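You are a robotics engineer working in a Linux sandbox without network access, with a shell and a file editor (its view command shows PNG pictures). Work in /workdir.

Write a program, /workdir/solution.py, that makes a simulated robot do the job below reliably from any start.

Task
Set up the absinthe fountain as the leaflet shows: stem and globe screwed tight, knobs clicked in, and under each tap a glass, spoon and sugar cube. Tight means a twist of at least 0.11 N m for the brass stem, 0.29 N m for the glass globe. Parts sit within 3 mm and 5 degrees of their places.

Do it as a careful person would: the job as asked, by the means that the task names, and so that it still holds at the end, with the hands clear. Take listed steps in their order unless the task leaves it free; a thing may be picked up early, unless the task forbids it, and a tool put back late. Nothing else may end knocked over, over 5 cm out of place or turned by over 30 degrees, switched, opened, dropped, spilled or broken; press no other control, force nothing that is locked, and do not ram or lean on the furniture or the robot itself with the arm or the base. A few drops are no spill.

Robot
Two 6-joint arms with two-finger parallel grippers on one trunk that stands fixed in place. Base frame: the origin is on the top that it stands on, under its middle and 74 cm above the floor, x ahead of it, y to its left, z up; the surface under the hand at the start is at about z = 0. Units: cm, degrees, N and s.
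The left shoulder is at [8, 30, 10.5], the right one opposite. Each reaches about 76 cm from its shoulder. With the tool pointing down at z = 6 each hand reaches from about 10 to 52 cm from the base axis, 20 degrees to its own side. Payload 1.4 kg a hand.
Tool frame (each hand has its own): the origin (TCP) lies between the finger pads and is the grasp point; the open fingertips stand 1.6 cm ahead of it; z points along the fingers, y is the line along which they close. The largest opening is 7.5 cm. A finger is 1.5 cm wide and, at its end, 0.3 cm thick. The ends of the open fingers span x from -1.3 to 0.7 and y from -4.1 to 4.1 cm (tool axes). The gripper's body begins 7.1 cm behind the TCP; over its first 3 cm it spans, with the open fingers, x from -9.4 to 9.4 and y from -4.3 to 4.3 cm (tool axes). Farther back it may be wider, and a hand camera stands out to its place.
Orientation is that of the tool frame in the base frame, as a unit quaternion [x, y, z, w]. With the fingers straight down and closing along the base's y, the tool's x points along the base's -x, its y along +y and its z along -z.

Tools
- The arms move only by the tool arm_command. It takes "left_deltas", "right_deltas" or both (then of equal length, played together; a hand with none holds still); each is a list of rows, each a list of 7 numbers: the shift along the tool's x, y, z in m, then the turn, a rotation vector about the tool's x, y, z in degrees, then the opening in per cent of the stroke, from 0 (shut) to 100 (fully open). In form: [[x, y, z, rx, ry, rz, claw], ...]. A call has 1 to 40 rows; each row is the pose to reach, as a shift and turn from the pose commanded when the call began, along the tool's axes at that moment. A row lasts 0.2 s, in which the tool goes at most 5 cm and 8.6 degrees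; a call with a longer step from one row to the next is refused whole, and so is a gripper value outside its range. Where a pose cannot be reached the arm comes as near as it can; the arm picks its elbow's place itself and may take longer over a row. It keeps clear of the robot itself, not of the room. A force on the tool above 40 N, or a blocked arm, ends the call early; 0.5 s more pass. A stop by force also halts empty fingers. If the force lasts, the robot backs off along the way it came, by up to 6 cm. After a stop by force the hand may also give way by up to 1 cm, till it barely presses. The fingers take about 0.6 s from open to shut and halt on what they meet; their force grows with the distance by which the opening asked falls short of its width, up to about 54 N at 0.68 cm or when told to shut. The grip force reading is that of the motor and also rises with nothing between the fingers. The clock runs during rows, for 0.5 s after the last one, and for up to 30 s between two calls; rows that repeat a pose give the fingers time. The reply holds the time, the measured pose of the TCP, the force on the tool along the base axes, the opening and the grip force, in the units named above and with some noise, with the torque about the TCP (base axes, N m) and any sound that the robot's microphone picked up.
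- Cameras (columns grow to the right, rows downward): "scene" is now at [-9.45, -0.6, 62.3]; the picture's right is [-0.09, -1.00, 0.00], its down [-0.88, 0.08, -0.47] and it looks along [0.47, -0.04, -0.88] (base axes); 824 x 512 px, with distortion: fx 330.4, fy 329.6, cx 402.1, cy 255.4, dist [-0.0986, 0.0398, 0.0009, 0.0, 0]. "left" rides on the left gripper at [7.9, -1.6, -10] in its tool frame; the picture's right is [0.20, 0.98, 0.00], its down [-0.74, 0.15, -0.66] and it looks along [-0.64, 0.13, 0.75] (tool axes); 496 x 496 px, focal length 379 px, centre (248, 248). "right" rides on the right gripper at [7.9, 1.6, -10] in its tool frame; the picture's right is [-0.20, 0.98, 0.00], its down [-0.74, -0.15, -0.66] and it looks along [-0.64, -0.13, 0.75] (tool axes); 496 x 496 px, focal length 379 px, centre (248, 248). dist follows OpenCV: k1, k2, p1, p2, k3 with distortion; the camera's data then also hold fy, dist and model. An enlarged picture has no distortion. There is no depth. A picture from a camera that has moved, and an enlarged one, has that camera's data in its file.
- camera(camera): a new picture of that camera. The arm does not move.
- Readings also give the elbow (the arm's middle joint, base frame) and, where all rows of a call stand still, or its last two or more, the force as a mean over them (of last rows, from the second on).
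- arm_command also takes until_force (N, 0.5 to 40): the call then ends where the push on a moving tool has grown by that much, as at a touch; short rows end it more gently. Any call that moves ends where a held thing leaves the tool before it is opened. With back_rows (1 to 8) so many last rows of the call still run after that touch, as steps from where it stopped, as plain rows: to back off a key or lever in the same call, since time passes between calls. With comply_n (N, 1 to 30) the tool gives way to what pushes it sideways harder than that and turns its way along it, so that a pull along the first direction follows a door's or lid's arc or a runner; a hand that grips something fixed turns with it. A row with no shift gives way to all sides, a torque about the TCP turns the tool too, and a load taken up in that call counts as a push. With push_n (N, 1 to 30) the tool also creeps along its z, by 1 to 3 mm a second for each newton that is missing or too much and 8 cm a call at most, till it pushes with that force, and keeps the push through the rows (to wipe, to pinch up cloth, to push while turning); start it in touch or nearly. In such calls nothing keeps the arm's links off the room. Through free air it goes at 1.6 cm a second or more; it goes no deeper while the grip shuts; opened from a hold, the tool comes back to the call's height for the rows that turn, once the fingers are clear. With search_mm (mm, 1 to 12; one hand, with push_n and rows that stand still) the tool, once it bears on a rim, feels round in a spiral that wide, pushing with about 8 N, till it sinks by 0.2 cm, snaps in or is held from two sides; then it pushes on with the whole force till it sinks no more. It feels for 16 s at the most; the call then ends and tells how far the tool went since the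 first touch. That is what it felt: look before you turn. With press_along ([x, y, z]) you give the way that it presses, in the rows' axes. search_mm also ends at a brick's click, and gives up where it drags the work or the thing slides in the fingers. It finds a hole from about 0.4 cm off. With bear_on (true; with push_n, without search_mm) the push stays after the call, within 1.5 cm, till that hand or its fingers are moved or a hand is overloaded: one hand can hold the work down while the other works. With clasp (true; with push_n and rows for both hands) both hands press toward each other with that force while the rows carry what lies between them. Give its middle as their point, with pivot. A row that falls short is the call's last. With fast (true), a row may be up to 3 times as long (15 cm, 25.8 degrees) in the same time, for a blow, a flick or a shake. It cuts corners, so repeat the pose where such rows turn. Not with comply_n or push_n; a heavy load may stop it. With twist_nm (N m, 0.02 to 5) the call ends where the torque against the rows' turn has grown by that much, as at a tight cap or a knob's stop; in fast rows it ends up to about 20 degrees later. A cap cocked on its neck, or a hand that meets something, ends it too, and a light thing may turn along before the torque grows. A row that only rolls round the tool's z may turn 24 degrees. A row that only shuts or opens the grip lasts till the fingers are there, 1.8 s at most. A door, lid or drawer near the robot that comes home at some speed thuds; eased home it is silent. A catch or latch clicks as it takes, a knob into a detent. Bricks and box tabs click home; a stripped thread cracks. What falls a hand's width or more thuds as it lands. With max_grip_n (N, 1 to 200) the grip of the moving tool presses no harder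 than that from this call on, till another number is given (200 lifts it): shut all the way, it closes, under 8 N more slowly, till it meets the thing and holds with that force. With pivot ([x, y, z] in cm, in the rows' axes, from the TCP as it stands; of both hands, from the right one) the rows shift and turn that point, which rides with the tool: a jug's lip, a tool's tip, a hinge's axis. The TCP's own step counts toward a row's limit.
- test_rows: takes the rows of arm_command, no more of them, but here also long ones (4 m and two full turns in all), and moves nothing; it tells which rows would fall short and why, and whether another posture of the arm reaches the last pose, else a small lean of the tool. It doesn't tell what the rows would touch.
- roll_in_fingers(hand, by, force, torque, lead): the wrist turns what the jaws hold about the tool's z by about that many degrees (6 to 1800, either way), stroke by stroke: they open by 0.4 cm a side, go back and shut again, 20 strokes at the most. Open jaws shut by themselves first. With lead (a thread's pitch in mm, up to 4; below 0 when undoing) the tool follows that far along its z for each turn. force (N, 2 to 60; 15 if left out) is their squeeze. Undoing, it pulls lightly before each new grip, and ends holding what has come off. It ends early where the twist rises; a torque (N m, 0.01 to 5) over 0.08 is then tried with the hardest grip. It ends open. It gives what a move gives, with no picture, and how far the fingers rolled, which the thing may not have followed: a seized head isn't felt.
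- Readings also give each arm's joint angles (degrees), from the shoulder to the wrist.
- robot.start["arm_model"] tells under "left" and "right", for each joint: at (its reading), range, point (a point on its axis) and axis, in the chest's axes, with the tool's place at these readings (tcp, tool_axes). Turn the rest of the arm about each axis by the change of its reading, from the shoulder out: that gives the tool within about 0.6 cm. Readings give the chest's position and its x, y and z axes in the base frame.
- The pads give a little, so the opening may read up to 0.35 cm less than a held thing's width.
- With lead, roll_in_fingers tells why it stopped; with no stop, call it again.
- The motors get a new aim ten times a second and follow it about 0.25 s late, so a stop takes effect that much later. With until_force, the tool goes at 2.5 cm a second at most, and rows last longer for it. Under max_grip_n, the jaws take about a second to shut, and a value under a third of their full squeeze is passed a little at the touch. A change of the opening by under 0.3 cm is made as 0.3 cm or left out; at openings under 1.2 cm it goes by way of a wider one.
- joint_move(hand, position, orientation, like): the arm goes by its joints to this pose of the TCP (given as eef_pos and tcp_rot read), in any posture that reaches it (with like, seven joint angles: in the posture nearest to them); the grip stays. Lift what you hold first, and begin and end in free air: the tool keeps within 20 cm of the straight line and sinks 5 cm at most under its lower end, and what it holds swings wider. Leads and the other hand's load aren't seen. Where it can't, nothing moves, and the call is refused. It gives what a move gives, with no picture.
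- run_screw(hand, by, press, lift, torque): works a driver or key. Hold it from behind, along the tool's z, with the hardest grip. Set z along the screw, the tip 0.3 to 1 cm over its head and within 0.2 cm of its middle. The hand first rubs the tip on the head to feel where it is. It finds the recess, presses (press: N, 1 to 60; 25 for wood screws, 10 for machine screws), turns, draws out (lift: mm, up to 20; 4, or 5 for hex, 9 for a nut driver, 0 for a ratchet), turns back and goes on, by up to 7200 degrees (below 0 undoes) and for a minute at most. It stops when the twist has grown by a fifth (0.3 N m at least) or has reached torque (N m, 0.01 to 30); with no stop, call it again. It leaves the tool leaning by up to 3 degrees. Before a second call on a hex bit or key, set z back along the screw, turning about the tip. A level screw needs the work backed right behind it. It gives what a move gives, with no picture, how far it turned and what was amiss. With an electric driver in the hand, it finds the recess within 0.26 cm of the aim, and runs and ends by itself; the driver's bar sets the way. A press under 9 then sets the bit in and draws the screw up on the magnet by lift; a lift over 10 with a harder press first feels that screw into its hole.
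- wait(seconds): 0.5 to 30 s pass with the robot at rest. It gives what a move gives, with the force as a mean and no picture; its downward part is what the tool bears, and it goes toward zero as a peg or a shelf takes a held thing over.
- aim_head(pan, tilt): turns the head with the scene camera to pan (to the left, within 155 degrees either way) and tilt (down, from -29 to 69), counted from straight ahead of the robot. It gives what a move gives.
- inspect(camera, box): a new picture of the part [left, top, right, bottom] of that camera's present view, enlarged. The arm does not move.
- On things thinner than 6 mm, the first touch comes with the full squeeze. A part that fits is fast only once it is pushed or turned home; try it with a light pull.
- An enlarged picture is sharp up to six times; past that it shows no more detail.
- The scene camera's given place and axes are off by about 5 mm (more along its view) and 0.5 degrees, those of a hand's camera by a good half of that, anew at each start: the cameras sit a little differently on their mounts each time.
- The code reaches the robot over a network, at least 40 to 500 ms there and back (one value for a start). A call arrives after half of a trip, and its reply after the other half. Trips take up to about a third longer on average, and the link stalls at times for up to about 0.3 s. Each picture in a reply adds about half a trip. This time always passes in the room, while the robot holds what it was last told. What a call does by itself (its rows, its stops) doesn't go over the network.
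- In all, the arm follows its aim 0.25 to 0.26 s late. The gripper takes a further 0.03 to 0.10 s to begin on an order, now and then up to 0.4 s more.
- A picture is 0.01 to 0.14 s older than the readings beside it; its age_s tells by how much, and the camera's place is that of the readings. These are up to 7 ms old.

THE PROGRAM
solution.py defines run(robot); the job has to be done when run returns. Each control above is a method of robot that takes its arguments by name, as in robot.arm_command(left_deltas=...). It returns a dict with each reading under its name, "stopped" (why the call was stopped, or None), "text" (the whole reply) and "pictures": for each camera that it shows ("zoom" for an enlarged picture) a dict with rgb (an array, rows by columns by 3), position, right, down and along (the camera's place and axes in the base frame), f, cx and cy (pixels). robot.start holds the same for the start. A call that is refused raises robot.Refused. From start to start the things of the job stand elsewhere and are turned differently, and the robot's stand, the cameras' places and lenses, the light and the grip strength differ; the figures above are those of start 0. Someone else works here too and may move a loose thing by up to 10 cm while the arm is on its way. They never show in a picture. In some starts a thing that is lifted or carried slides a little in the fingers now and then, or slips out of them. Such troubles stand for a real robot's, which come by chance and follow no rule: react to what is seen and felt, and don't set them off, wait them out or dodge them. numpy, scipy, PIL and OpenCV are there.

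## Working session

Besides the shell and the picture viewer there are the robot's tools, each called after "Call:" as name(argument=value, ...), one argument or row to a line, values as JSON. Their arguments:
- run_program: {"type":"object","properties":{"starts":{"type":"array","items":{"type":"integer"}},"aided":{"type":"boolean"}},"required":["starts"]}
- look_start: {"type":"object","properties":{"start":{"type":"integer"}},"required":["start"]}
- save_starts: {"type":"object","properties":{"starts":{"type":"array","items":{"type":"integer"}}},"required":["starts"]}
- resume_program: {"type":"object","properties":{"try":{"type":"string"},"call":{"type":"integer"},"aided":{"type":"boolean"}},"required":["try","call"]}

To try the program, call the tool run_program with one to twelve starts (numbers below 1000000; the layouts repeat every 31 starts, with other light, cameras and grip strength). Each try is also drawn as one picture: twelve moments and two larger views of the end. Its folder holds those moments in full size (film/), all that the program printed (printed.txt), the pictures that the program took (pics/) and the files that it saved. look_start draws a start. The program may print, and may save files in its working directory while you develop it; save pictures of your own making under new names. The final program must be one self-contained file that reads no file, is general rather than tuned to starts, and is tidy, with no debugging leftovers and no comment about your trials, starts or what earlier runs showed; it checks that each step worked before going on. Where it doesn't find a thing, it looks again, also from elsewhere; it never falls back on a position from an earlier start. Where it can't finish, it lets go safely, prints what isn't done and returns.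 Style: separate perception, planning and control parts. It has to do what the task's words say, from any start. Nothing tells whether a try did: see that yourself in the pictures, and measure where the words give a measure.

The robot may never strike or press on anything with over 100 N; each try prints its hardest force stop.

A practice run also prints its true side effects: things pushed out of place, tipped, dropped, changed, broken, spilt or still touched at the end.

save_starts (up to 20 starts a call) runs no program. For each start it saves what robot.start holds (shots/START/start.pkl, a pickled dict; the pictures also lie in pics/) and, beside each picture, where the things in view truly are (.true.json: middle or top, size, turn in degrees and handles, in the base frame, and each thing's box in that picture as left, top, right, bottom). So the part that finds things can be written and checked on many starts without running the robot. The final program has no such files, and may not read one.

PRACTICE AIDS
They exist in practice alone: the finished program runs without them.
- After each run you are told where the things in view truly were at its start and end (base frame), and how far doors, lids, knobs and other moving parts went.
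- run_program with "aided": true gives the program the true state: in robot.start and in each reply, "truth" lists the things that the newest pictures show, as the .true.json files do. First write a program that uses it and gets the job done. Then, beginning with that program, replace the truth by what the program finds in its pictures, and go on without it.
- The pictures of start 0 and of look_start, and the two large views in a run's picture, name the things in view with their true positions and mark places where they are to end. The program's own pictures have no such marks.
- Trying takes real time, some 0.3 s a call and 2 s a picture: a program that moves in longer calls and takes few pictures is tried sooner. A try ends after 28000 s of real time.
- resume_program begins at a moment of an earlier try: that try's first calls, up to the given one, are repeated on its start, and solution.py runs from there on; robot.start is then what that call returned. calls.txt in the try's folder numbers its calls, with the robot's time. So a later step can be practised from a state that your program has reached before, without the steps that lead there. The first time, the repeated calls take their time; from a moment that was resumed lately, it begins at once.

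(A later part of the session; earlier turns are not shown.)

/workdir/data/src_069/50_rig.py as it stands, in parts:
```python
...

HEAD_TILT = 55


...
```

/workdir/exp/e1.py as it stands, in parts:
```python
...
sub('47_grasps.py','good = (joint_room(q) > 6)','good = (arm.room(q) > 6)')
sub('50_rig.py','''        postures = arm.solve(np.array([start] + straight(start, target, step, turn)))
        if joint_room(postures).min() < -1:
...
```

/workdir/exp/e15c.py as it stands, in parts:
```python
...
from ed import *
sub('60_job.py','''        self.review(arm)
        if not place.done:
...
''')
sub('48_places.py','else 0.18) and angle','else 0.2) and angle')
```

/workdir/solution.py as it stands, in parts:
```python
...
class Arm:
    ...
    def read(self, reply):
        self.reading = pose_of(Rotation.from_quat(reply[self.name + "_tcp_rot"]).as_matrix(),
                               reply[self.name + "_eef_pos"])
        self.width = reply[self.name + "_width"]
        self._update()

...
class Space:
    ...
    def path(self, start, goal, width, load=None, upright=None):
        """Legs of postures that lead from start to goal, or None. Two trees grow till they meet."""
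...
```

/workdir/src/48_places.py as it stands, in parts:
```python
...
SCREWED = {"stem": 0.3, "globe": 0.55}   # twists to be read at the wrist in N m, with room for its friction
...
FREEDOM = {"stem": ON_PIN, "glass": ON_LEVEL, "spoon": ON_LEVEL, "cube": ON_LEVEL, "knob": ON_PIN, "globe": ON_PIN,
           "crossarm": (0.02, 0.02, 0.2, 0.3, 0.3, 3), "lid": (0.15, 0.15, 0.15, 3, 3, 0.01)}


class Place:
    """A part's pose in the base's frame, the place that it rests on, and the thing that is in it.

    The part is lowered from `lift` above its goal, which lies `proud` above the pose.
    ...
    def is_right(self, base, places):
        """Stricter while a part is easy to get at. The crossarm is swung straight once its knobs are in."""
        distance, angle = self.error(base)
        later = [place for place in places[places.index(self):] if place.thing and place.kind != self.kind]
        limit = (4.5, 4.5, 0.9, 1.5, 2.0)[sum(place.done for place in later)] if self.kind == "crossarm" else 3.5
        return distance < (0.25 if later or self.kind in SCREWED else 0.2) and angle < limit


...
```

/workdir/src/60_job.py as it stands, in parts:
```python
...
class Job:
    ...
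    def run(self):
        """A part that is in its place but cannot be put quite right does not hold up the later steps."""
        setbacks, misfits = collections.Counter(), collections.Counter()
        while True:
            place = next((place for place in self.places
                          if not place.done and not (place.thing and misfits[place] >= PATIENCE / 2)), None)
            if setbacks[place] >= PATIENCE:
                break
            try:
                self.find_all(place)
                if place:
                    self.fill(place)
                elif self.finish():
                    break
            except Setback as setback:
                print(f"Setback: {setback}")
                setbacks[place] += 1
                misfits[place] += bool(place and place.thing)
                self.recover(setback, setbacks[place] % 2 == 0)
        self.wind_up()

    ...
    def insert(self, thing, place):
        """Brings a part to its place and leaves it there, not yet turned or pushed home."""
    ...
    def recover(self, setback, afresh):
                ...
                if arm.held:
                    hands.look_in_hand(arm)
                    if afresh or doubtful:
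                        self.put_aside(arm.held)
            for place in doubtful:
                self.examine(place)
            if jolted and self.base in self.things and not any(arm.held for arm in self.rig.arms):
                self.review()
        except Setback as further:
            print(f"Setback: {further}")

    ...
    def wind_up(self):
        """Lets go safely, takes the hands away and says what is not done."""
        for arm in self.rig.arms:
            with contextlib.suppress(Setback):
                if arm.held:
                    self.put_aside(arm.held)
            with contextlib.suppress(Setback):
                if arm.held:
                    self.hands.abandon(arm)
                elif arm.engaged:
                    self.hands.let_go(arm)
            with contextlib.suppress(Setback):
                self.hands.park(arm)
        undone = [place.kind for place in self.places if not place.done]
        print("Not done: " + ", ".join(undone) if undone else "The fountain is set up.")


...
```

```bash
cd /workdir; cp -r src data/src_071; cat > /tmp/e.py <<'E'
import sys; sys.path.insert(0,'exp'); from ed import *
sub('48_places.py','''           "crossarm": (0.02, 0.02, 0.2, 0.3, 0.3, 3), "lid": (0.15, 0.15, 0.15, 3, 3, 0.01)}
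''','''           "crossarm": (0.02, 0.02, 0.2, 0.3, 0.3, 3), "lid": (0.15, 0.15, 0.15, 3, 3, 0.01)}

# How far from its place a part may be measured: when it is put in, and once later parts are on.
LEEWAY = {"stem": (0.25, 0.25), "glass": (0.18, 0.25), "spoon": (0.18, 0.25), "cube": (0.17, 0.22),
          "crossarm": (0.2, 0.25), "knob": (0.2, 0.25), "globe": (0.25, 0.25), "lid": (0.2, 0.2)}
''')
sub('48_places.py','''        return distance < (0.25 if later or self.kind in SCREWED else 0.2) and angle < limit''','''        return distance < LEEWAY[self.kind][bool(later)] and angle < limit''')
sub('50_rig.py','''HEAD_TILT = 55
''','''TROUBLES = (Setback, ValueError, IndexError)   # the last two come from a fit or a plan with nothing to go on
HEAD_TILT = 55
''')
sub('60_job.py','''            except Setback as setback:''','''            except TROUBLES as setback:''')
sub('60_job.py','''        except Setback as further:''','''        except TROUBLES as further:''')
s=open('src/60_job.py').read(); open('src/60_job.py','w').write(s.replace('suppress(Setback)','suppress(*TROUBLES)'))
E
python /tmp/e.py; diff -r data/src_071 src; sed -i 's/    say(.  ^ at.,/    say("  ^ "+type(e).__name__+" at",/' exp/hj.py; grep -n '\^' exp/hj.py; python build.py exp/hj.py; python -m py_compile solution.py; awk 'length>120' src/[0-9]*.py
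```

```text
diff -r data/src_071/48_places.py src/48_places.py
17a18,21
> # How far from its place a part may be measured: when it is put in, and once later parts are on.
> LEEWAY = {"stem": (0.25, 0.25), "glass": (0.18, 0.25), "spoon": (0.18, 0.25), "cube": (0.17, 0.22),
>           "crossarm": (0.2, 0.25), "knob": (0.2, 0.25), "globe": (0.25, 0.25), "lid": (0.2, 0.2)}
> 
73c77
<         return distance < (0.25 if later or self.kind in SCREWED else 0.2) and angle < limit
---
>         return distance < LEEWAY[self.kind][bool(later)] and angle < limit
diff -r data/src_071/50_rig.py src/50_rig.py
18a19
> TROUBLES = (Setback, ValueError, IndexError)   # the last two come from a fit or a plan with nothing to go on
diff -r data/src_071/60_job.py src/60_job.py
37c37
<             except Setback as setback:
---
>             except TROUBLES as setback:
331c331
<         except Setback as further:
---
>         except TROUBLES as further:
346c346
<             with contextlib.suppress(Setback):
---
>             with contextlib.suppress(*TROUBLES):
349c349
<             with contextlib.suppress(Setback):
---
>             with contextlib.suppress(*TROUBLES):
354c354
<             with contextlib.suppress(Setback):
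---
>             with contextlib.suppress(*TROUBLES):
109:    say("  ^ "+type(e).__name__+" at",'>'.join(w[1:])); log('SETBACK',e); save(f'{SPY.n:04d}x')
```

Call:
run_program(
  starts=[151,152,153,154,155,156,157,158,159,160],
)

```text
start 151: the program ran to its end; ended at 1634 s after 811 calls; force stops 0; side effects: none; picture: runs/072_start151/film.png
truly, at the start (base frame, cm): marble base middle [24.2, 0.9, 2.6], turned 165.0 degrees; brass crossarm middle [33.3, -41.4, 1.5], turned -168.0 degrees; brass lid middle [22.9, 28.3, 1.9], turned -168.0 degrees; absinthe glass middle [23.8, 19.1, 5.0], turned 64.0 degrees; slotted spoon middle [43.7, -10.3, 1.7], turned -3.0 degrees; sugar cube middle [46.5, 5.3, 1.2], turned -99.0 degrees; absinthe glass middle [29.1, 40.2, 5.0], turned 45.0 degrees; slotted spoon middle [49.4, -10.6, 1.7], turned -3.0 degrees; sugar cube middle [46.2, 0.9, 1.2], turned -89.0 degrees; brass stem middle [26.7, -18.3, 1.5], turned -81.0 degrees; green tap knob middle [49.7, -21.5, 0.9], turned -12.0 degrees; green tap knob middle [5.9, -11.6, 0.9], turned -86.0 degrees; glass globe middle [44.6, 18.6, 5.6], turned -113.0 degrees; small wooden block middle [40.5, -26.5, 1.0], turned 0.0 degrees; spoon rest middle [46.6, -9.2, 0.8], turned -93.0 degrees; cocktail pick middle [33.5, 56.0, 6.9], turned 90.0 degrees
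truly, at the end (base frame, cm): marble base middle [24.8, 9.3, 2.6], turned 164.0 degrees; brass crossarm middle [24.8, 9.3, 17.7], turned -15.0 degrees; brass lid middle [24.8, 9.4, 31.5], turned -141.0 degrees; absinthe glass middle [15.4, 11.8, 7.1], turned 126.0 degrees; slotted spoon middle [14.7, 9.6, 12.3], turned -16.0 degrees; sugar cube middle [15.4, 11.8, 13.2], turned -106.0 degrees; absinthe glass middle [34.3, 6.7, 7.1], turned -42.0 degrees; slotted spoon middle [33.4, 4.3, 12.3], turned -15.0 degrees; sugar cube middle [34.0, 6.6, 13.2], turned -106.0 degrees; brass stem middle [24.8, 9.3, 12.2], turned -106.0 degrees; green tap knob middle [32.0, 7.3, 19.0], turned -111.0 degrees; green tap knob middle [17.6, 11.3, 19.0], turned -97.0 degrees; glass globe middle [24.8, 9.3, 24.8], turned -173.0 degrees
Setback: the base is not where it was
[49]   ^ Lost at fill>insert>bring>bring_out>calibrate
stem@189 glass@254 [282] examine glass
[288]   -> True [0.05 0.21] None
glass@290 spoon@318 spoon@354 cube@388 [427] examine glass
[434]   -> True [0.07 0.22] None
[434] examine spoon
[440]   -> True [0.24 0.18] None
cube@441 [483] examine glass
[490]   -> True [0.08 0.14] None
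[490] examine spoon
[496]   -> True [0.24 0.44] None
crossarm@496 knob@552 knob@631 [750] examine stem
[756]   -> True [0.07 0.22] None
[756] examine globe
[762]   -> True [0.12 0.29] None
globe@762 [796] examine glass
[802]   -> True [0.09 0.15] None
lid@802 [804] examine glass
[810]   -> True [0.09 0.2 ] None
The fountain is set up.

END calls 811 real 1418s cpu 218s sim 1633.5

start 152: the program ran to its end; ended at 1567 s after 794 calls; force stops 0; side effects: none; picture: runs/072_start152/film.png
truly, at the start (base frame, cm): marble base middle [32.0, -7.6, 2.6], turned -88.0 degrees; brass crossarm middle [28.0, -42.8, 1.5], turned -96.0 degrees; brass lid middle [53.0, 27.3, 1.9], turned -85.0 degrees; absinthe glass middle [29.4, 15.7, 5.0], turned -109.0 degrees; slotted spoon middle [42.8, -18.4, 1.7], turned -3.0 degrees; sugar cube middle [45.5, 2.9, 1.2], turned -115.0 degrees; absinthe glass middle [10.5, 1.0, 5.0], turned -95.0 degrees; slotted spoon middle [48.6, -18.7, 1.7], turned -3.0 degrees; sugar cube middle [44.0, -1.2, 1.2], turned -105.0 degrees; brass stem middle [12.1, -10.2, 1.5], turned 155.0 degrees; green tap knob middle [54.2, -36.9, 0.9], turned -94.0 degrees; green tap knob middle [31.3, -29.2, 0.9], turned -92.0 degrees; glass globe middle [23.0, 36.2, 5.6], turned -68.0 degrees; small wooden block middle [40.5, -31.5, 1.0], turned 0.0 degrees; spoon rest middle [45.8, -17.2, 0.8], turned -93.0 degrees; pick block middle [33.5, 51.0, 1.3], turned 0.0 degrees
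truly, at the end (base frame, cm): marble base middle [32.0, -7.6, 2.6], turned -88.0 degrees; brass crossarm middle [32.0, -7.6, 17.7], turned -89.0 degrees; brass lid middle [32.0, -7.6, 31.5], turned -135.0 degrees; absinthe glass middle [32.2, -17.4, 7.1], turned -144.0 degrees; slotted spoon middle [29.7, -17.4, 12.3], turned -88.0 degrees; sugar cube middle [32.2, -17.3, 13.2], turned -179.0 degrees; absinthe glass middle [31.7, 2.2, 7.1], turned 5.0 degrees; slotted spoon middle [29.3, 2.1, 12.3], turned -88.0 degrees; sugar cube middle [31.7, 2.2, 13.2], turned -88.0 degrees; brass stem middle [32.0, -7.6, 12.2], turned -167.0 degrees; green tap knob middle [32.1, -15.1, 19.0], turned -109.0 degrees; green tap knob middle [31.9, -0.1, 19.0], turned -129.0 degrees; glass globe middle [32.0, -7.6, 24.8], turned -136.0 degrees
stem@204 glass@245 glass@294 [327] examine spoon
[334]   -> True [0.1  0.04] None
spoon@335 spoon@368 cube@406 cube@448 crossarm@488 knob@549 [607] examine crossarm
[613]   -> False [0.06 0.94] None
knob@613 crossarm@638 globe@756 lid@792 The fountain is set up.

END calls 794 real 1362s cpu 189s sim None

start 153: the program ran to its end; ended at 1749 s after 885 calls; force stops 0; side effects: none; picture: runs/072_start153/film.png
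truly, at the start (base frame, cm): marble base middle [22.0, -16.5, 2.6], turned 109.0 degrees; brass crossarm middle [34.1, -50.1, 1.5], turned 68.0 degrees; brass lid middle [25.8, 22.9, 1.9], turned -41.0 degrees; absinthe glass middle [11.6, 5.0, 5.0], turned -13.0 degrees; slotted spoon middle [43.1, -18.4, 1.7], turned 0.0 degrees; sugar cube middle [36.3, 10.2, 1.2], turned -105.0 degrees; absinthe glass middle [25.0, 33.1, 5.0], turned -130.0 degrees; slotted spoon middle [48.9, -18.4, 1.7], turned 0.0 degrees; sugar cube middle [35.5, 5.8, 1.2], turned -95.0 degrees; brass stem middle [51.0, -29.1, 1.5], turned -29.0 degrees; green tap knob middle [37.5, 0.3, 0.9], turned 4.0 degrees; green tap knob middle [47.4, -40.4, 0.9], turned -15.0 degrees; glass globe middle [47.8, 20.4, 5.6], turned -91.0 degrees; small wooden block middle [40.5, -31.5, 1.0], turned 0.0 degrees; spoon rest middle [46.0, -17.1, 0.8], turned -90.0 degrees; pick block middle [33.5, 51.0, 1.3], turned 0.0 degrees
truly, at the end (base frame, cm): marble base middle [22.0, -16.5, 2.6], turned 109.0 degrees; brass crossarm middle [22.0, -16.5, 17.7], turned 109.0 degrees; brass lid middle [22.0, -16.4, 31.5], turned -47.0 degrees; absinthe glass middle [25.2, -25.7, 7.1], turned -111.0 degrees; slotted spoon middle [21.1, -6.4, 12.3], turned 109.0 degrees; sugar cube middle [18.8, -7.3, 13.2], turned -71.0 degrees; absinthe glass middle [18.9, -7.3, 7.1], turned 101.0 degrees; slotted spoon middle [27.5, -24.8, 12.3], turned 109.0 degrees; sugar cube middle [25.2, -25.6, 13.2], turned -161.0 degrees; brass stem middle [22.0, -16.5, 12.2], turned 66.0 degrees; green tap knob middle [24.4, -23.6, 19.0], turned 76.0 degrees; green tap knob middle [19.5, -9.4, 19.0], turned -106.0 degrees; glass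 globe middle [22.0, -16.5, 24.8], turned 161.0 degrees
stem@205 glass@249 glass@293 spoon@332 spoon@363 cube@408 cube@447 Setback: the crossarm is not where it was
[458]   ^ Lost at fill>insert>bring>take>glide>follow>_rows>rows
[461] look again ['crossarm']
[469] still missing []
crossarm@501 knob@564 [618] examine crossarm
[625]   -> False [0.05 1.64] None
knob@625 crossarm@647 Setback: the left hand did not get there
[661]   ^ Setback at fill>insert>bring>take>glide
Setback: the globe did not go in
[701]   ^ Setback at fill>insert>feel_in
globe@845 lid@883 The fountain is set up.

END calls 885 real 1465s cpu 215s sim None

start 154: the program ran to its end; ended at 1533 s after 879 calls; force stops 0; side effects: none; picture: runs/072_start154/film.png
truly, at the start (base frame, cm): marble base middle [31.2, -6.2, 2.6], turned -84.0 degrees; brass crossarm middle [46.1, -43.2, 1.5], turned 140.0 degrees; brass lid middle [30.9, 26.3, 1.9], turned -134.0 degrees; absinthe glass middle [13.8, 0.5, 5.0], turned 12.0 degrees; slotted spoon middle [42.6, -16.9, 1.7], turned -4.0 degrees; sugar cube middle [46.6, 4.2, 1.2], turned -91.0 degrees; absinthe glass middle [28.1, 36.5, 5.0], turned -139.0 degrees; slotted spoon middle [48.4, -17.3, 1.7], turned -4.0 degrees; sugar cube middle [47.0, -0.2, 1.2], turned -81.0 degrees; brass stem middle [22.5, -27.8, 1.5], turned 172.0 degrees; green tap knob middle [23.3, -35.8, 0.9], turned -165.0 degrees; green tap knob middle [20.4, -10.8, 0.9], turned -163.0 degrees; glass globe middle [15.0, 15.9, 5.6], turned -102.0 degrees; small wooden block middle [40.5, -31.5, 1.0], turned 0.0 degrees; spoon rest middle [45.5, -15.8, 0.8], turned -94.0 degrees; pick block middle [33.5, 51.0, 1.3], turned 0.0 degrees
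truly, at the end (base frame, cm): marble base middle [31.1, 3.5, 2.6], turned -85.0 degrees; brass crossarm middle [31.1, 3.5, 17.7], turned -84.0 degrees; brass lid middle [31.1, 3.5, 31.5], turned -109.0 degrees; absinthe glass middle [32.0, -6.3, 7.1], turned -52.0 degrees; slotted spoon middle [29.5, -6.4, 12.3], turned -85.0 degrees; sugar cube middle [32.0, -6.2, 13.2], turned -85.0 degrees; absinthe glass middle [30.3, 13.2, 7.1], turned 116.0 degrees; slotted spoon middle [27.8, 13.0, 12.3], turned -84.0 degrees; sugar cube middle [30.2, 13.3, 13.2], turned 6.0 degrees; brass stem middle [31.1, 3.5, 12.2], turned -71.0 degrees; green tap knob middle [31.8, -3.9, 19.0], turned -153.0 degrees; green tap knob middle [30.3, 11.0, 19.0], turned -123.0 degrees; glass globe middle [31.1, 3.5, 24.8], turned -161.0 degrees
Setback: the base is not where it was
[104]   ^ Lost at fill>insert>line_up>look_in_hand>confirm
stem@203 glass@271 glass@308 spoon@352 spoon@387 cube@431 cube@471 crossarm@515 knob@582 [657] examine crossarm
[664]   -> False [0.06 2.05] None
knob@664 crossarm@694 globe@814 lid@870 [872] examine cube
[878]   -> True [0.08 0.64] None
The fountain is set up.

END calls 879 real 1433s cpu 218s sim 1533.3

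start 155: the program ran to its end; ended at 1728 s after 763 calls; force stops 0; side effects: none; picture: runs/072_start155/film.png
truly, at the start (base frame, cm): marble base middle [24.1, -12.0, 2.6], turned 123.0 degrees; brass lid middle [44.0, 15.3, 1.9], turned 40.0 degrees; absinthe glass middle [26.5, 36.5, 5.0], turned -99.0 degrees; slotted spoon middle [43.4, -19.4, 1.7], turned -15.0 degrees; sugar cube middle [44.3, 3.2, 1.2], turned -74.0 degrees; absinthe glass middle [35.3, 25.8, 5.0], turned -146.0 degrees; slotted spoon middle [49.1, -20.9, 1.7], turned -15.0 degrees; sugar cube middle [45.8, -0.9, 1.2], turned -64.0 degrees; brass stem middle [54.3, -35.9, 1.5], turned 14.0 degrees; green tap knob middle [34.2, -41.8, 0.9], turned 171.0 degrees; green tap knob middle [42.7, -7.8, 0.9], turned 90.0 degrees; glass globe middle [31.7, 11.8, 5.6], turned -153.0 degrees; small wooden block middle [40.5, -31.5, 1.0], turned 0.0 degrees; spoon rest middle [46.6, -18.9, 0.8], turned -105.0 degrees; pick block middle [33.5, 51.0, 1.3], turned 0.0 degrees; cocktail pick middle [25.5, 51.0, 6.9], turned 90.0 degrees
truly, at the end (base frame, cm): marble base middle [24.1, -12.0, 2.6], turned 123.0 degrees; brass crossarm middle [24.1, -12.0, 17.7], turned -57.0 degrees; brass lid middle [24.2, -12.0, 31.5], turned -6.0 degrees; absinthe glass middle [18.8, -3.8, 7.1], turned 128.0 degrees; slotted spoon middle [16.8, -5.0, 12.3], turned -57.0 degrees; sugar cube middle [29.2, -20.2, 13.2], turned -58.0 degrees; absinthe glass middle [29.3, -20.2, 7.1], turned -106.0 degrees; slotted spoon middle [27.4, -21.5, 12.3], turned -57.0 degrees; sugar cube middle [18.7, -3.7, 13.2], turned -57.0 degrees; brass stem middle [24.1, -12.0, 12.2], turned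 -72.0 degrees; green tap knob middle [20.0, -5.7, 19.0], turned -138.0 degrees; green tap knob middle [28.2, -18.3, 19.0], turned -113.0 degrees; glass globe middle [24.1, -12.0, 24.8], turned 148.0 degrees
stem@208 glass@252 glass@289 spoon@328 spoon@370 cube@397 cube@435 crossarm@471 knob@524 knob@584 [710] examine cube
[716]   -> True [0.16 1.58] None
globe@716 lid@761 The fountain is set up.

END calls 763 real 1400s cpu 194s sim None

start 156: the program ran to its end; ended at 1554 s after 795 calls; force stops 0; side effects: none; picture: runs/072_start156/film.png
truly, at the start (base frame, cm): marble base middle [24.0, -1.8, 2.6], turned 86.0 degrees; brass crossarm middle [16.8, -46.3, 1.5], turned 73.0 degrees; brass lid middle [39.5, 26.2, 1.9], turned -124.0 degrees; absinthe glass middle [51.4, 30.7, 5.0], turned -65.0 degrees; slotted spoon middle [40.8, -18.9, 1.7], turned -15.0 degrees; sugar cube middle [37.0, 0.3, 1.2], turned -67.0 degrees; absinthe glass middle [13.7, 19.5, 5.0], turned -170.0 degrees; slotted spoon middle [46.4, -20.4, 1.7], turned -15.0 degrees; sugar cube middle [39.0, -3.6, 1.2], turned -57.0 degrees; brass stem middle [38.4, -41.0, 1.5], turned -150.0 degrees; green tap knob middle [12.4, -9.3, 0.9], turned -140.0 degrees; green tap knob middle [27.9, -34.6, 0.9], turned -75.0 degrees; glass globe middle [46.0, 13.5, 5.6], turned 14.0 degrees; small wooden block middle [40.5, -31.5, 1.0], turned 0.0 degrees; spoon rest middle [43.9, -18.4, 0.8], turned -105.0 degrees; pick block middle [33.5, 51.0, 1.3], turned 0.0 degrees
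truly, at the end (base frame, cm): marble base middle [23.9, -1.8, 2.6], turned 86.0 degrees; brass crossarm middle [23.9, -1.8, 17.7], turned -94.0 degrees; brass lid middle [24.0, -1.9, 31.5], turned 172.0 degrees; absinthe glass middle [24.6, 7.9, 7.1], turned -139.0 degrees; slotted spoon middle [27.1, 7.8, 12.3], turned 86.0 degrees; sugar cube middle [24.5, 8.0, 13.2], turned -94.0 degrees; absinthe glass middle [23.3, -11.6, 7.1], turned 152.0 degrees; slotted spoon middle [25.7, -11.8, 12.3], turned 86.0 degrees; sugar cube middle [23.3, -11.6, 13.2], turned -94.0 degrees; brass stem middle [23.9, -1.8, 12.2], turned -124.0 degrees; green tap knob middle [23.4, -9.3, 19.0], turned -67.0 degrees; green tap knob middle [24.4, 5.7, 19.0], turned -121.0 degrees; glass globe middle [23.9, -1.8, 24.8], turned -51.0 degrees
stem@155 glass@199 glass@238 spoon@304 spoon@336 cube@375 cube@412 crossarm@455 knob@536 knob@614 globe@739 lid@786 [788] examine stem
[794]   -> True [0.03 0.26] None
The fountain is set up.

END calls 795 real 1409s cpu 229s sim 1554.1

start 157: the program ran to its end; ended at 1450 s after 744 calls; force stops 0; side effects: none; picture: runs/072_start157/film.png
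truly, at the start (base frame, cm): marble base middle [31.5, 11.7, 2.6], turned -94.0 degrees; brass crossarm middle [26.8, -20.5, 1.5], turned -92.0 degrees; brass lid middle [35.5, 32.8, 1.9], turned -38.0 degrees; absinthe glass middle [22.8, 35.2, 5.0], turned 62.0 degrees; slotted spoon middle [43.6, -1.0, 1.7], turned 5.0 degrees; sugar cube middle [47.0, 18.0, 1.2], turned -87.0 degrees; absinthe glass middle [13.4, 50.7, 5.0], turned -136.0 degrees; slotted spoon middle [49.3, -0.5, 1.7], turned 5.0 degrees; sugar cube middle [47.6, 13.7, 1.2], turned -77.0 degrees; brass stem middle [14.5, 1.1, 1.5], turned -97.0 degrees; green tap knob middle [33.9, -31.6, 0.9], turned -76.0 degrees; green tap knob middle [17.5, 14.3, 0.9], turned -77.0 degrees; glass globe middle [48.4, 46.1, 5.6], turned 120.0 degrees; sugar dish middle [47.3, 15.8, 0.4], turned -82.0 degrees; small wooden block middle [40.5, -11.5, 1.0], turned 0.0 degrees; fountain leaflet middle [64.5, 10.8, 13.3], turned -89.0 degrees
truly, at the end (base frame, cm): marble base middle [31.5, 11.7, 2.6], turned -94.0 degrees; brass crossarm middle [31.5, 11.7, 17.7], turned -93.0 degrees; brass lid middle [31.4, 11.6, 31.5], turned -61.0 degrees; absinthe glass middle [30.9, 1.8, 7.1], turned 36.0 degrees; slotted spoon middle [33.2, 1.8, 12.3], turned 86.0 degrees; sugar cube middle [32.1, 21.4, 13.2], turned -93.0 degrees; absinthe glass middle [32.1, 21.3, 7.1], turned 110.0 degrees; slotted spoon middle [34.5, 21.3, 12.3], turned 86.0 degrees; sugar cube middle [30.8, 2.0, 13.2], turned -94.0 degrees; brass stem middle [31.5, 11.7, 12.2], turned 127.0 degrees; green tap knob middle [31.1, 4.2, 19.0], turned -73.0 degrees; green tap knob middle [32.0, 19.1, 19.0], turned -146.0 degrees; glass globe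 middle [31.5, 11.7, 24.8], turned 37.0 degrees
stem@167 glass@209 glass@245 spoon@282 spoon@321 cube@351 cube@392 crossarm@440 knob@509 [564] examine crossarm
[571]   -> False [0.08 1.12] None
knob@571 crossarm@591 globe@712 lid@742 The fountain is set up.

END calls 744 real 1249s cpu 177s sim None

start 158: the program ran to its end; ended at 1709 s after 792 calls; force stops 0; side effects: none; picture: runs/072_start158/film.png
truly, at the start (base frame, cm): marble base middle [32.7, -6.1, 2.6], turned -89.0 degrees; brass crossarm middle [34.8, -46.6, 1.5], turned 7.0 degrees; brass lid middle [36.7, 31.8, 1.9], turned 31.0 degrees; absinthe glass middle [25.1, 15.1, 5.0], turned 17.0 degrees; slotted spoon middle [42.9, -18.2, 1.7], turned 5.0 degrees; sugar cube middle [44.8, -0.2, 1.2], turned -83.0 degrees; absinthe glass middle [25.8, 34.2, 5.0], turned 7.0 degrees; slotted spoon middle [48.7, -17.7, 1.7], turned 5.0 degrees; sugar cube middle [45.8, -4.5, 1.2], turned -73.0 degrees; brass stem middle [22.6, -20.9, 1.5], turned 87.0 degrees; green tap knob middle [15.5, -10.3, 0.9], turned -121.0 degrees; green tap knob middle [26.3, -35.9, 0.9], turned -55.0 degrees; glass globe middle [45.7, 15.4, 5.6], turned 15.0 degrees; small wooden block middle [40.5, -31.5, 1.0], turned 0.0 degrees; spoon rest middle [45.7, -16.6, 0.8], turned -85.0 degrees; pick block middle [33.5, 51.0, 1.3], turned 0.0 degrees
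truly, at the end (base frame, cm): marble base middle [32.7, -6.1, 2.6], turned -89.0 degrees; brass crossarm middle [32.7, -6.2, 17.7], turned 92.0 degrees; brass lid middle [32.7, -6.0, 31.5], turned -33.0 degrees; absinthe glass middle [32.8, -15.8, 7.1], turned -41.0 degrees; slotted spoon middle [35.4, -15.8, 12.3], turned 91.0 degrees; sugar cube middle [32.5, 3.7, 13.2], turned -90.0 degrees; absinthe glass middle [32.5, 3.7, 7.1], turned -117.0 degrees; slotted spoon middle [34.9, 3.8, 12.3], turned 93.0 degrees; sugar cube middle [33.0, -15.9, 13.2], turned -179.0 degrees; brass stem middle [32.7, -6.1, 12.2], turned -58.0 degrees; green tap knob middle [32.9, -13.7, 19.0], turned -150.0 degrees; green tap knob middle [32.5, 1.3, 19.0], turned -139.0 degrees; glass globe middle [32.7, -6.1, 24.8], turned -44.0 degrees
Setback: the stem is not where it was
[56]   ^ Lost at fill>insert>bring>take>reach
[56] look again ['stem']
[78] still missing []
stem@217 glass@268 [310] examine glass
[316]   -> True [0.15 0.11] None
glass@316 [349] examine spoon
[355]   -> True [0.14 0.06] None
spoon@355 [390] examine spoon
[396]   -> True [0.15 0.08] None
spoon@398 cube@443 cube@470 crossarm@508 knob@579 knob@635 globe@753 lid@790 The fountain is set up.

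END calls 792 real 1417s cpu 203s sim None

start 159: the program ran to its end; ended at 1426 s after 747 calls; force stops 0; side effects: none; picture: runs/072_start159/film.png
truly, at the start (base frame, cm): marble base middle [20.1, -7.5, 2.6], turned 108.0 degrees; brass crossarm middle [40.7, -51.2, 1.5], turned 34.0 degrees; brass lid middle [20.8, 29.0, 1.9], turned 180.0 degrees; absinthe glass middle [18.7, 18.3, 5.0], turned 47.0 degrees; slotted spoon middle [44.6, -21.0, 1.7], turned -6.0 degrees; sugar cube middle [37.2, 3.7, 1.2], turned -110.0 degrees; absinthe glass middle [31.8, 17.4, 5.0], turned -47.0 degrees; slotted spoon middle [50.3, -21.7, 1.7], turned -6.0 degrees; sugar cube middle [36.0, -0.6, 1.2], turned -100.0 degrees; brass stem middle [22.8, -33.8, 1.5], turned -27.0 degrees; green tap knob middle [25.9, -26.3, 0.9], turned -82.0 degrees; green tap knob middle [34.5, -10.2, 0.9], turned -144.0 degrees; glass globe middle [47.5, 21.1, 5.6], turned -19.0 degrees; small wooden block middle [40.5, -31.5, 1.0], turned 0.0 degrees; spoon rest middle [47.6, -20.0, 0.8], turned -96.0 degrees; pick block middle [33.5, 51.0, 1.3], turned 0.0 degrees
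truly, at the end (base frame, cm): marble base middle [20.0, -7.5, 2.6], turned 108.0 degrees; brass crossarm middle [20.1, -7.5, 17.7], turned 109.0 degrees; brass lid middle [20.1, -7.5, 31.5], turned -177.0 degrees; absinthe glass middle [23.2, -16.7, 7.1], turned -13.0 degrees; slotted spoon middle [25.5, -16.1, 12.3], turned 109.0 degrees; sugar cube middle [23.1, -16.9, 13.2], turned -162.0 degrees; absinthe glass middle [17.0, 1.8, 7.1], turned -87.0 degrees; slotted spoon middle [19.2, 2.6, 12.3], turned 108.0 degrees; sugar cube middle [16.9, 1.8, 13.2], turned -71.0 degrees; brass stem middle [20.0, -7.5, 12.2], turned -93.0 degrees; green tap knob middle [22.5, -14.6, 19.0], turned -92.0 degrees; green tap knob middle [17.6, -0.5, 19.0], turned -145.0 degrees; glass globe middle [20.0, -7.5, 24.8], turned -105.0 degrees
stem@174 glass@219 glass@264 spoon@298 spoon@338 cube@369 cube@416 crossarm@457 knob@509 [566] examine crossarm
[572]   -> False [0.07 1.38] None
knob@572 crossarm@588 globe@711 lid@745 The fountain is set up.

END calls 747 real 1231s cpu 177s sim None

start 160: the program ran to its end; ended at 1622 s after 891 calls; force stops 0; side effects: none; picture: runs/072_start160/film.png
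truly, at the start (base frame, cm): marble base middle [31.8, 24.4, 2.6], turned -94.0 degrees; brass crossarm middle [44.6, -22.6, 1.5], turned -31.0 degrees; brass lid middle [32.8, 45.7, 1.9], turned -26.0 degrees; absinthe glass middle [18.0, 16.6, 5.0], turned -45.0 degrees; slotted spoon middle [42.9, 12.5, 1.7], turned 4.0 degrees; sugar cube middle [46.2, 31.0, 1.2], turned -103.0 degrees; absinthe glass middle [15.4, 42.8, 5.0], turned 73.0 degrees; slotted spoon middle [48.7, 12.9, 1.7], turned 4.0 degrees; sugar cube middle [45.6, 26.7, 1.2], turned -93.0 degrees; brass stem middle [14.2, 1.0, 1.5], turned 69.0 degrees; green tap knob middle [45.9, -11.7, 0.9], turned -22.0 degrees; green tap knob middle [28.0, 1.6, 0.9], turned -64.0 degrees; sugar dish middle [45.9, 28.8, 0.4], turned -98.0 degrees; spoon rest middle [45.7, 14.0, 0.8], turned -86.0 degrees; fountain leaflet middle [62.8, 18.3, 13.3], turned -89.0 degrees; small wooden block middle [40.5, -1.5, 1.0], turned 0.0 degrees
truly, at the end (base frame, cm): marble base middle [31.8, 24.4, 2.6], turned -94.0 degrees; brass crossarm middle [31.8, 24.4, 17.7], turned 85.0 degrees; brass lid middle [31.8, 24.4, 31.5], turned -52.0 degrees; absinthe glass middle [31.1, 14.6, 7.1], turned -67.0 degrees; slotted spoon middle [33.5, 14.4, 12.3], turned 86.0 degrees; sugar cube middle [31.1, 14.5, 13.2], turned 175.0 degrees; absinthe glass middle [32.5, 34.0, 7.1], turned 69.0 degrees; slotted spoon middle [35.0, 33.9, 12.3], turned 86.0 degrees; sugar cube middle [32.6, 34.1, 13.2], turned -4.0 degrees; brass stem middle [31.8, 24.4, 12.2], turned -101.0 degrees; green tap knob middle [31.2, 16.9, 19.0], turned -119.0 degrees; green tap knob middle [32.4, 31.9, 19.0], turned 162.0 degrees; glass globe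 middle [31.8, 24.4, 24.8], turned -137.0 degrees
stem@173 glass@219 glass@253 spoon@286 [316] examine spoon
[322]   -> True [0.12 0.27] None
spoon@324 cube@358 [404] examine cube
[410]   -> True [0.17 1.31] None
[412] examine cube
[418]   -> False [0.2  1.32] None
Setback: the cube is not quite in its place
[418]   ^ Setback at fill
cube@449 Setback: the crossarm is not where it was
[462]   ^ Lost at fill>insert>bring>take>glide>_rows>rows
[467] look again ['crossarm']
[478] still missing []
Setback: the crossarm is not where it was
[530]   ^ Lost at fill>insert>bring>take>glide>_rows>rows
[535] look again ['crossarm']
[546] still missing []
crossarm@590 knob@635 [702] examine crossarm
[709]   -> False [0.12 2.8 ] None
knob@709 crossarm@734 globe@859 lid@889 The fountain is set up.

END calls 891 real 1425s cpu 221s sim None
```

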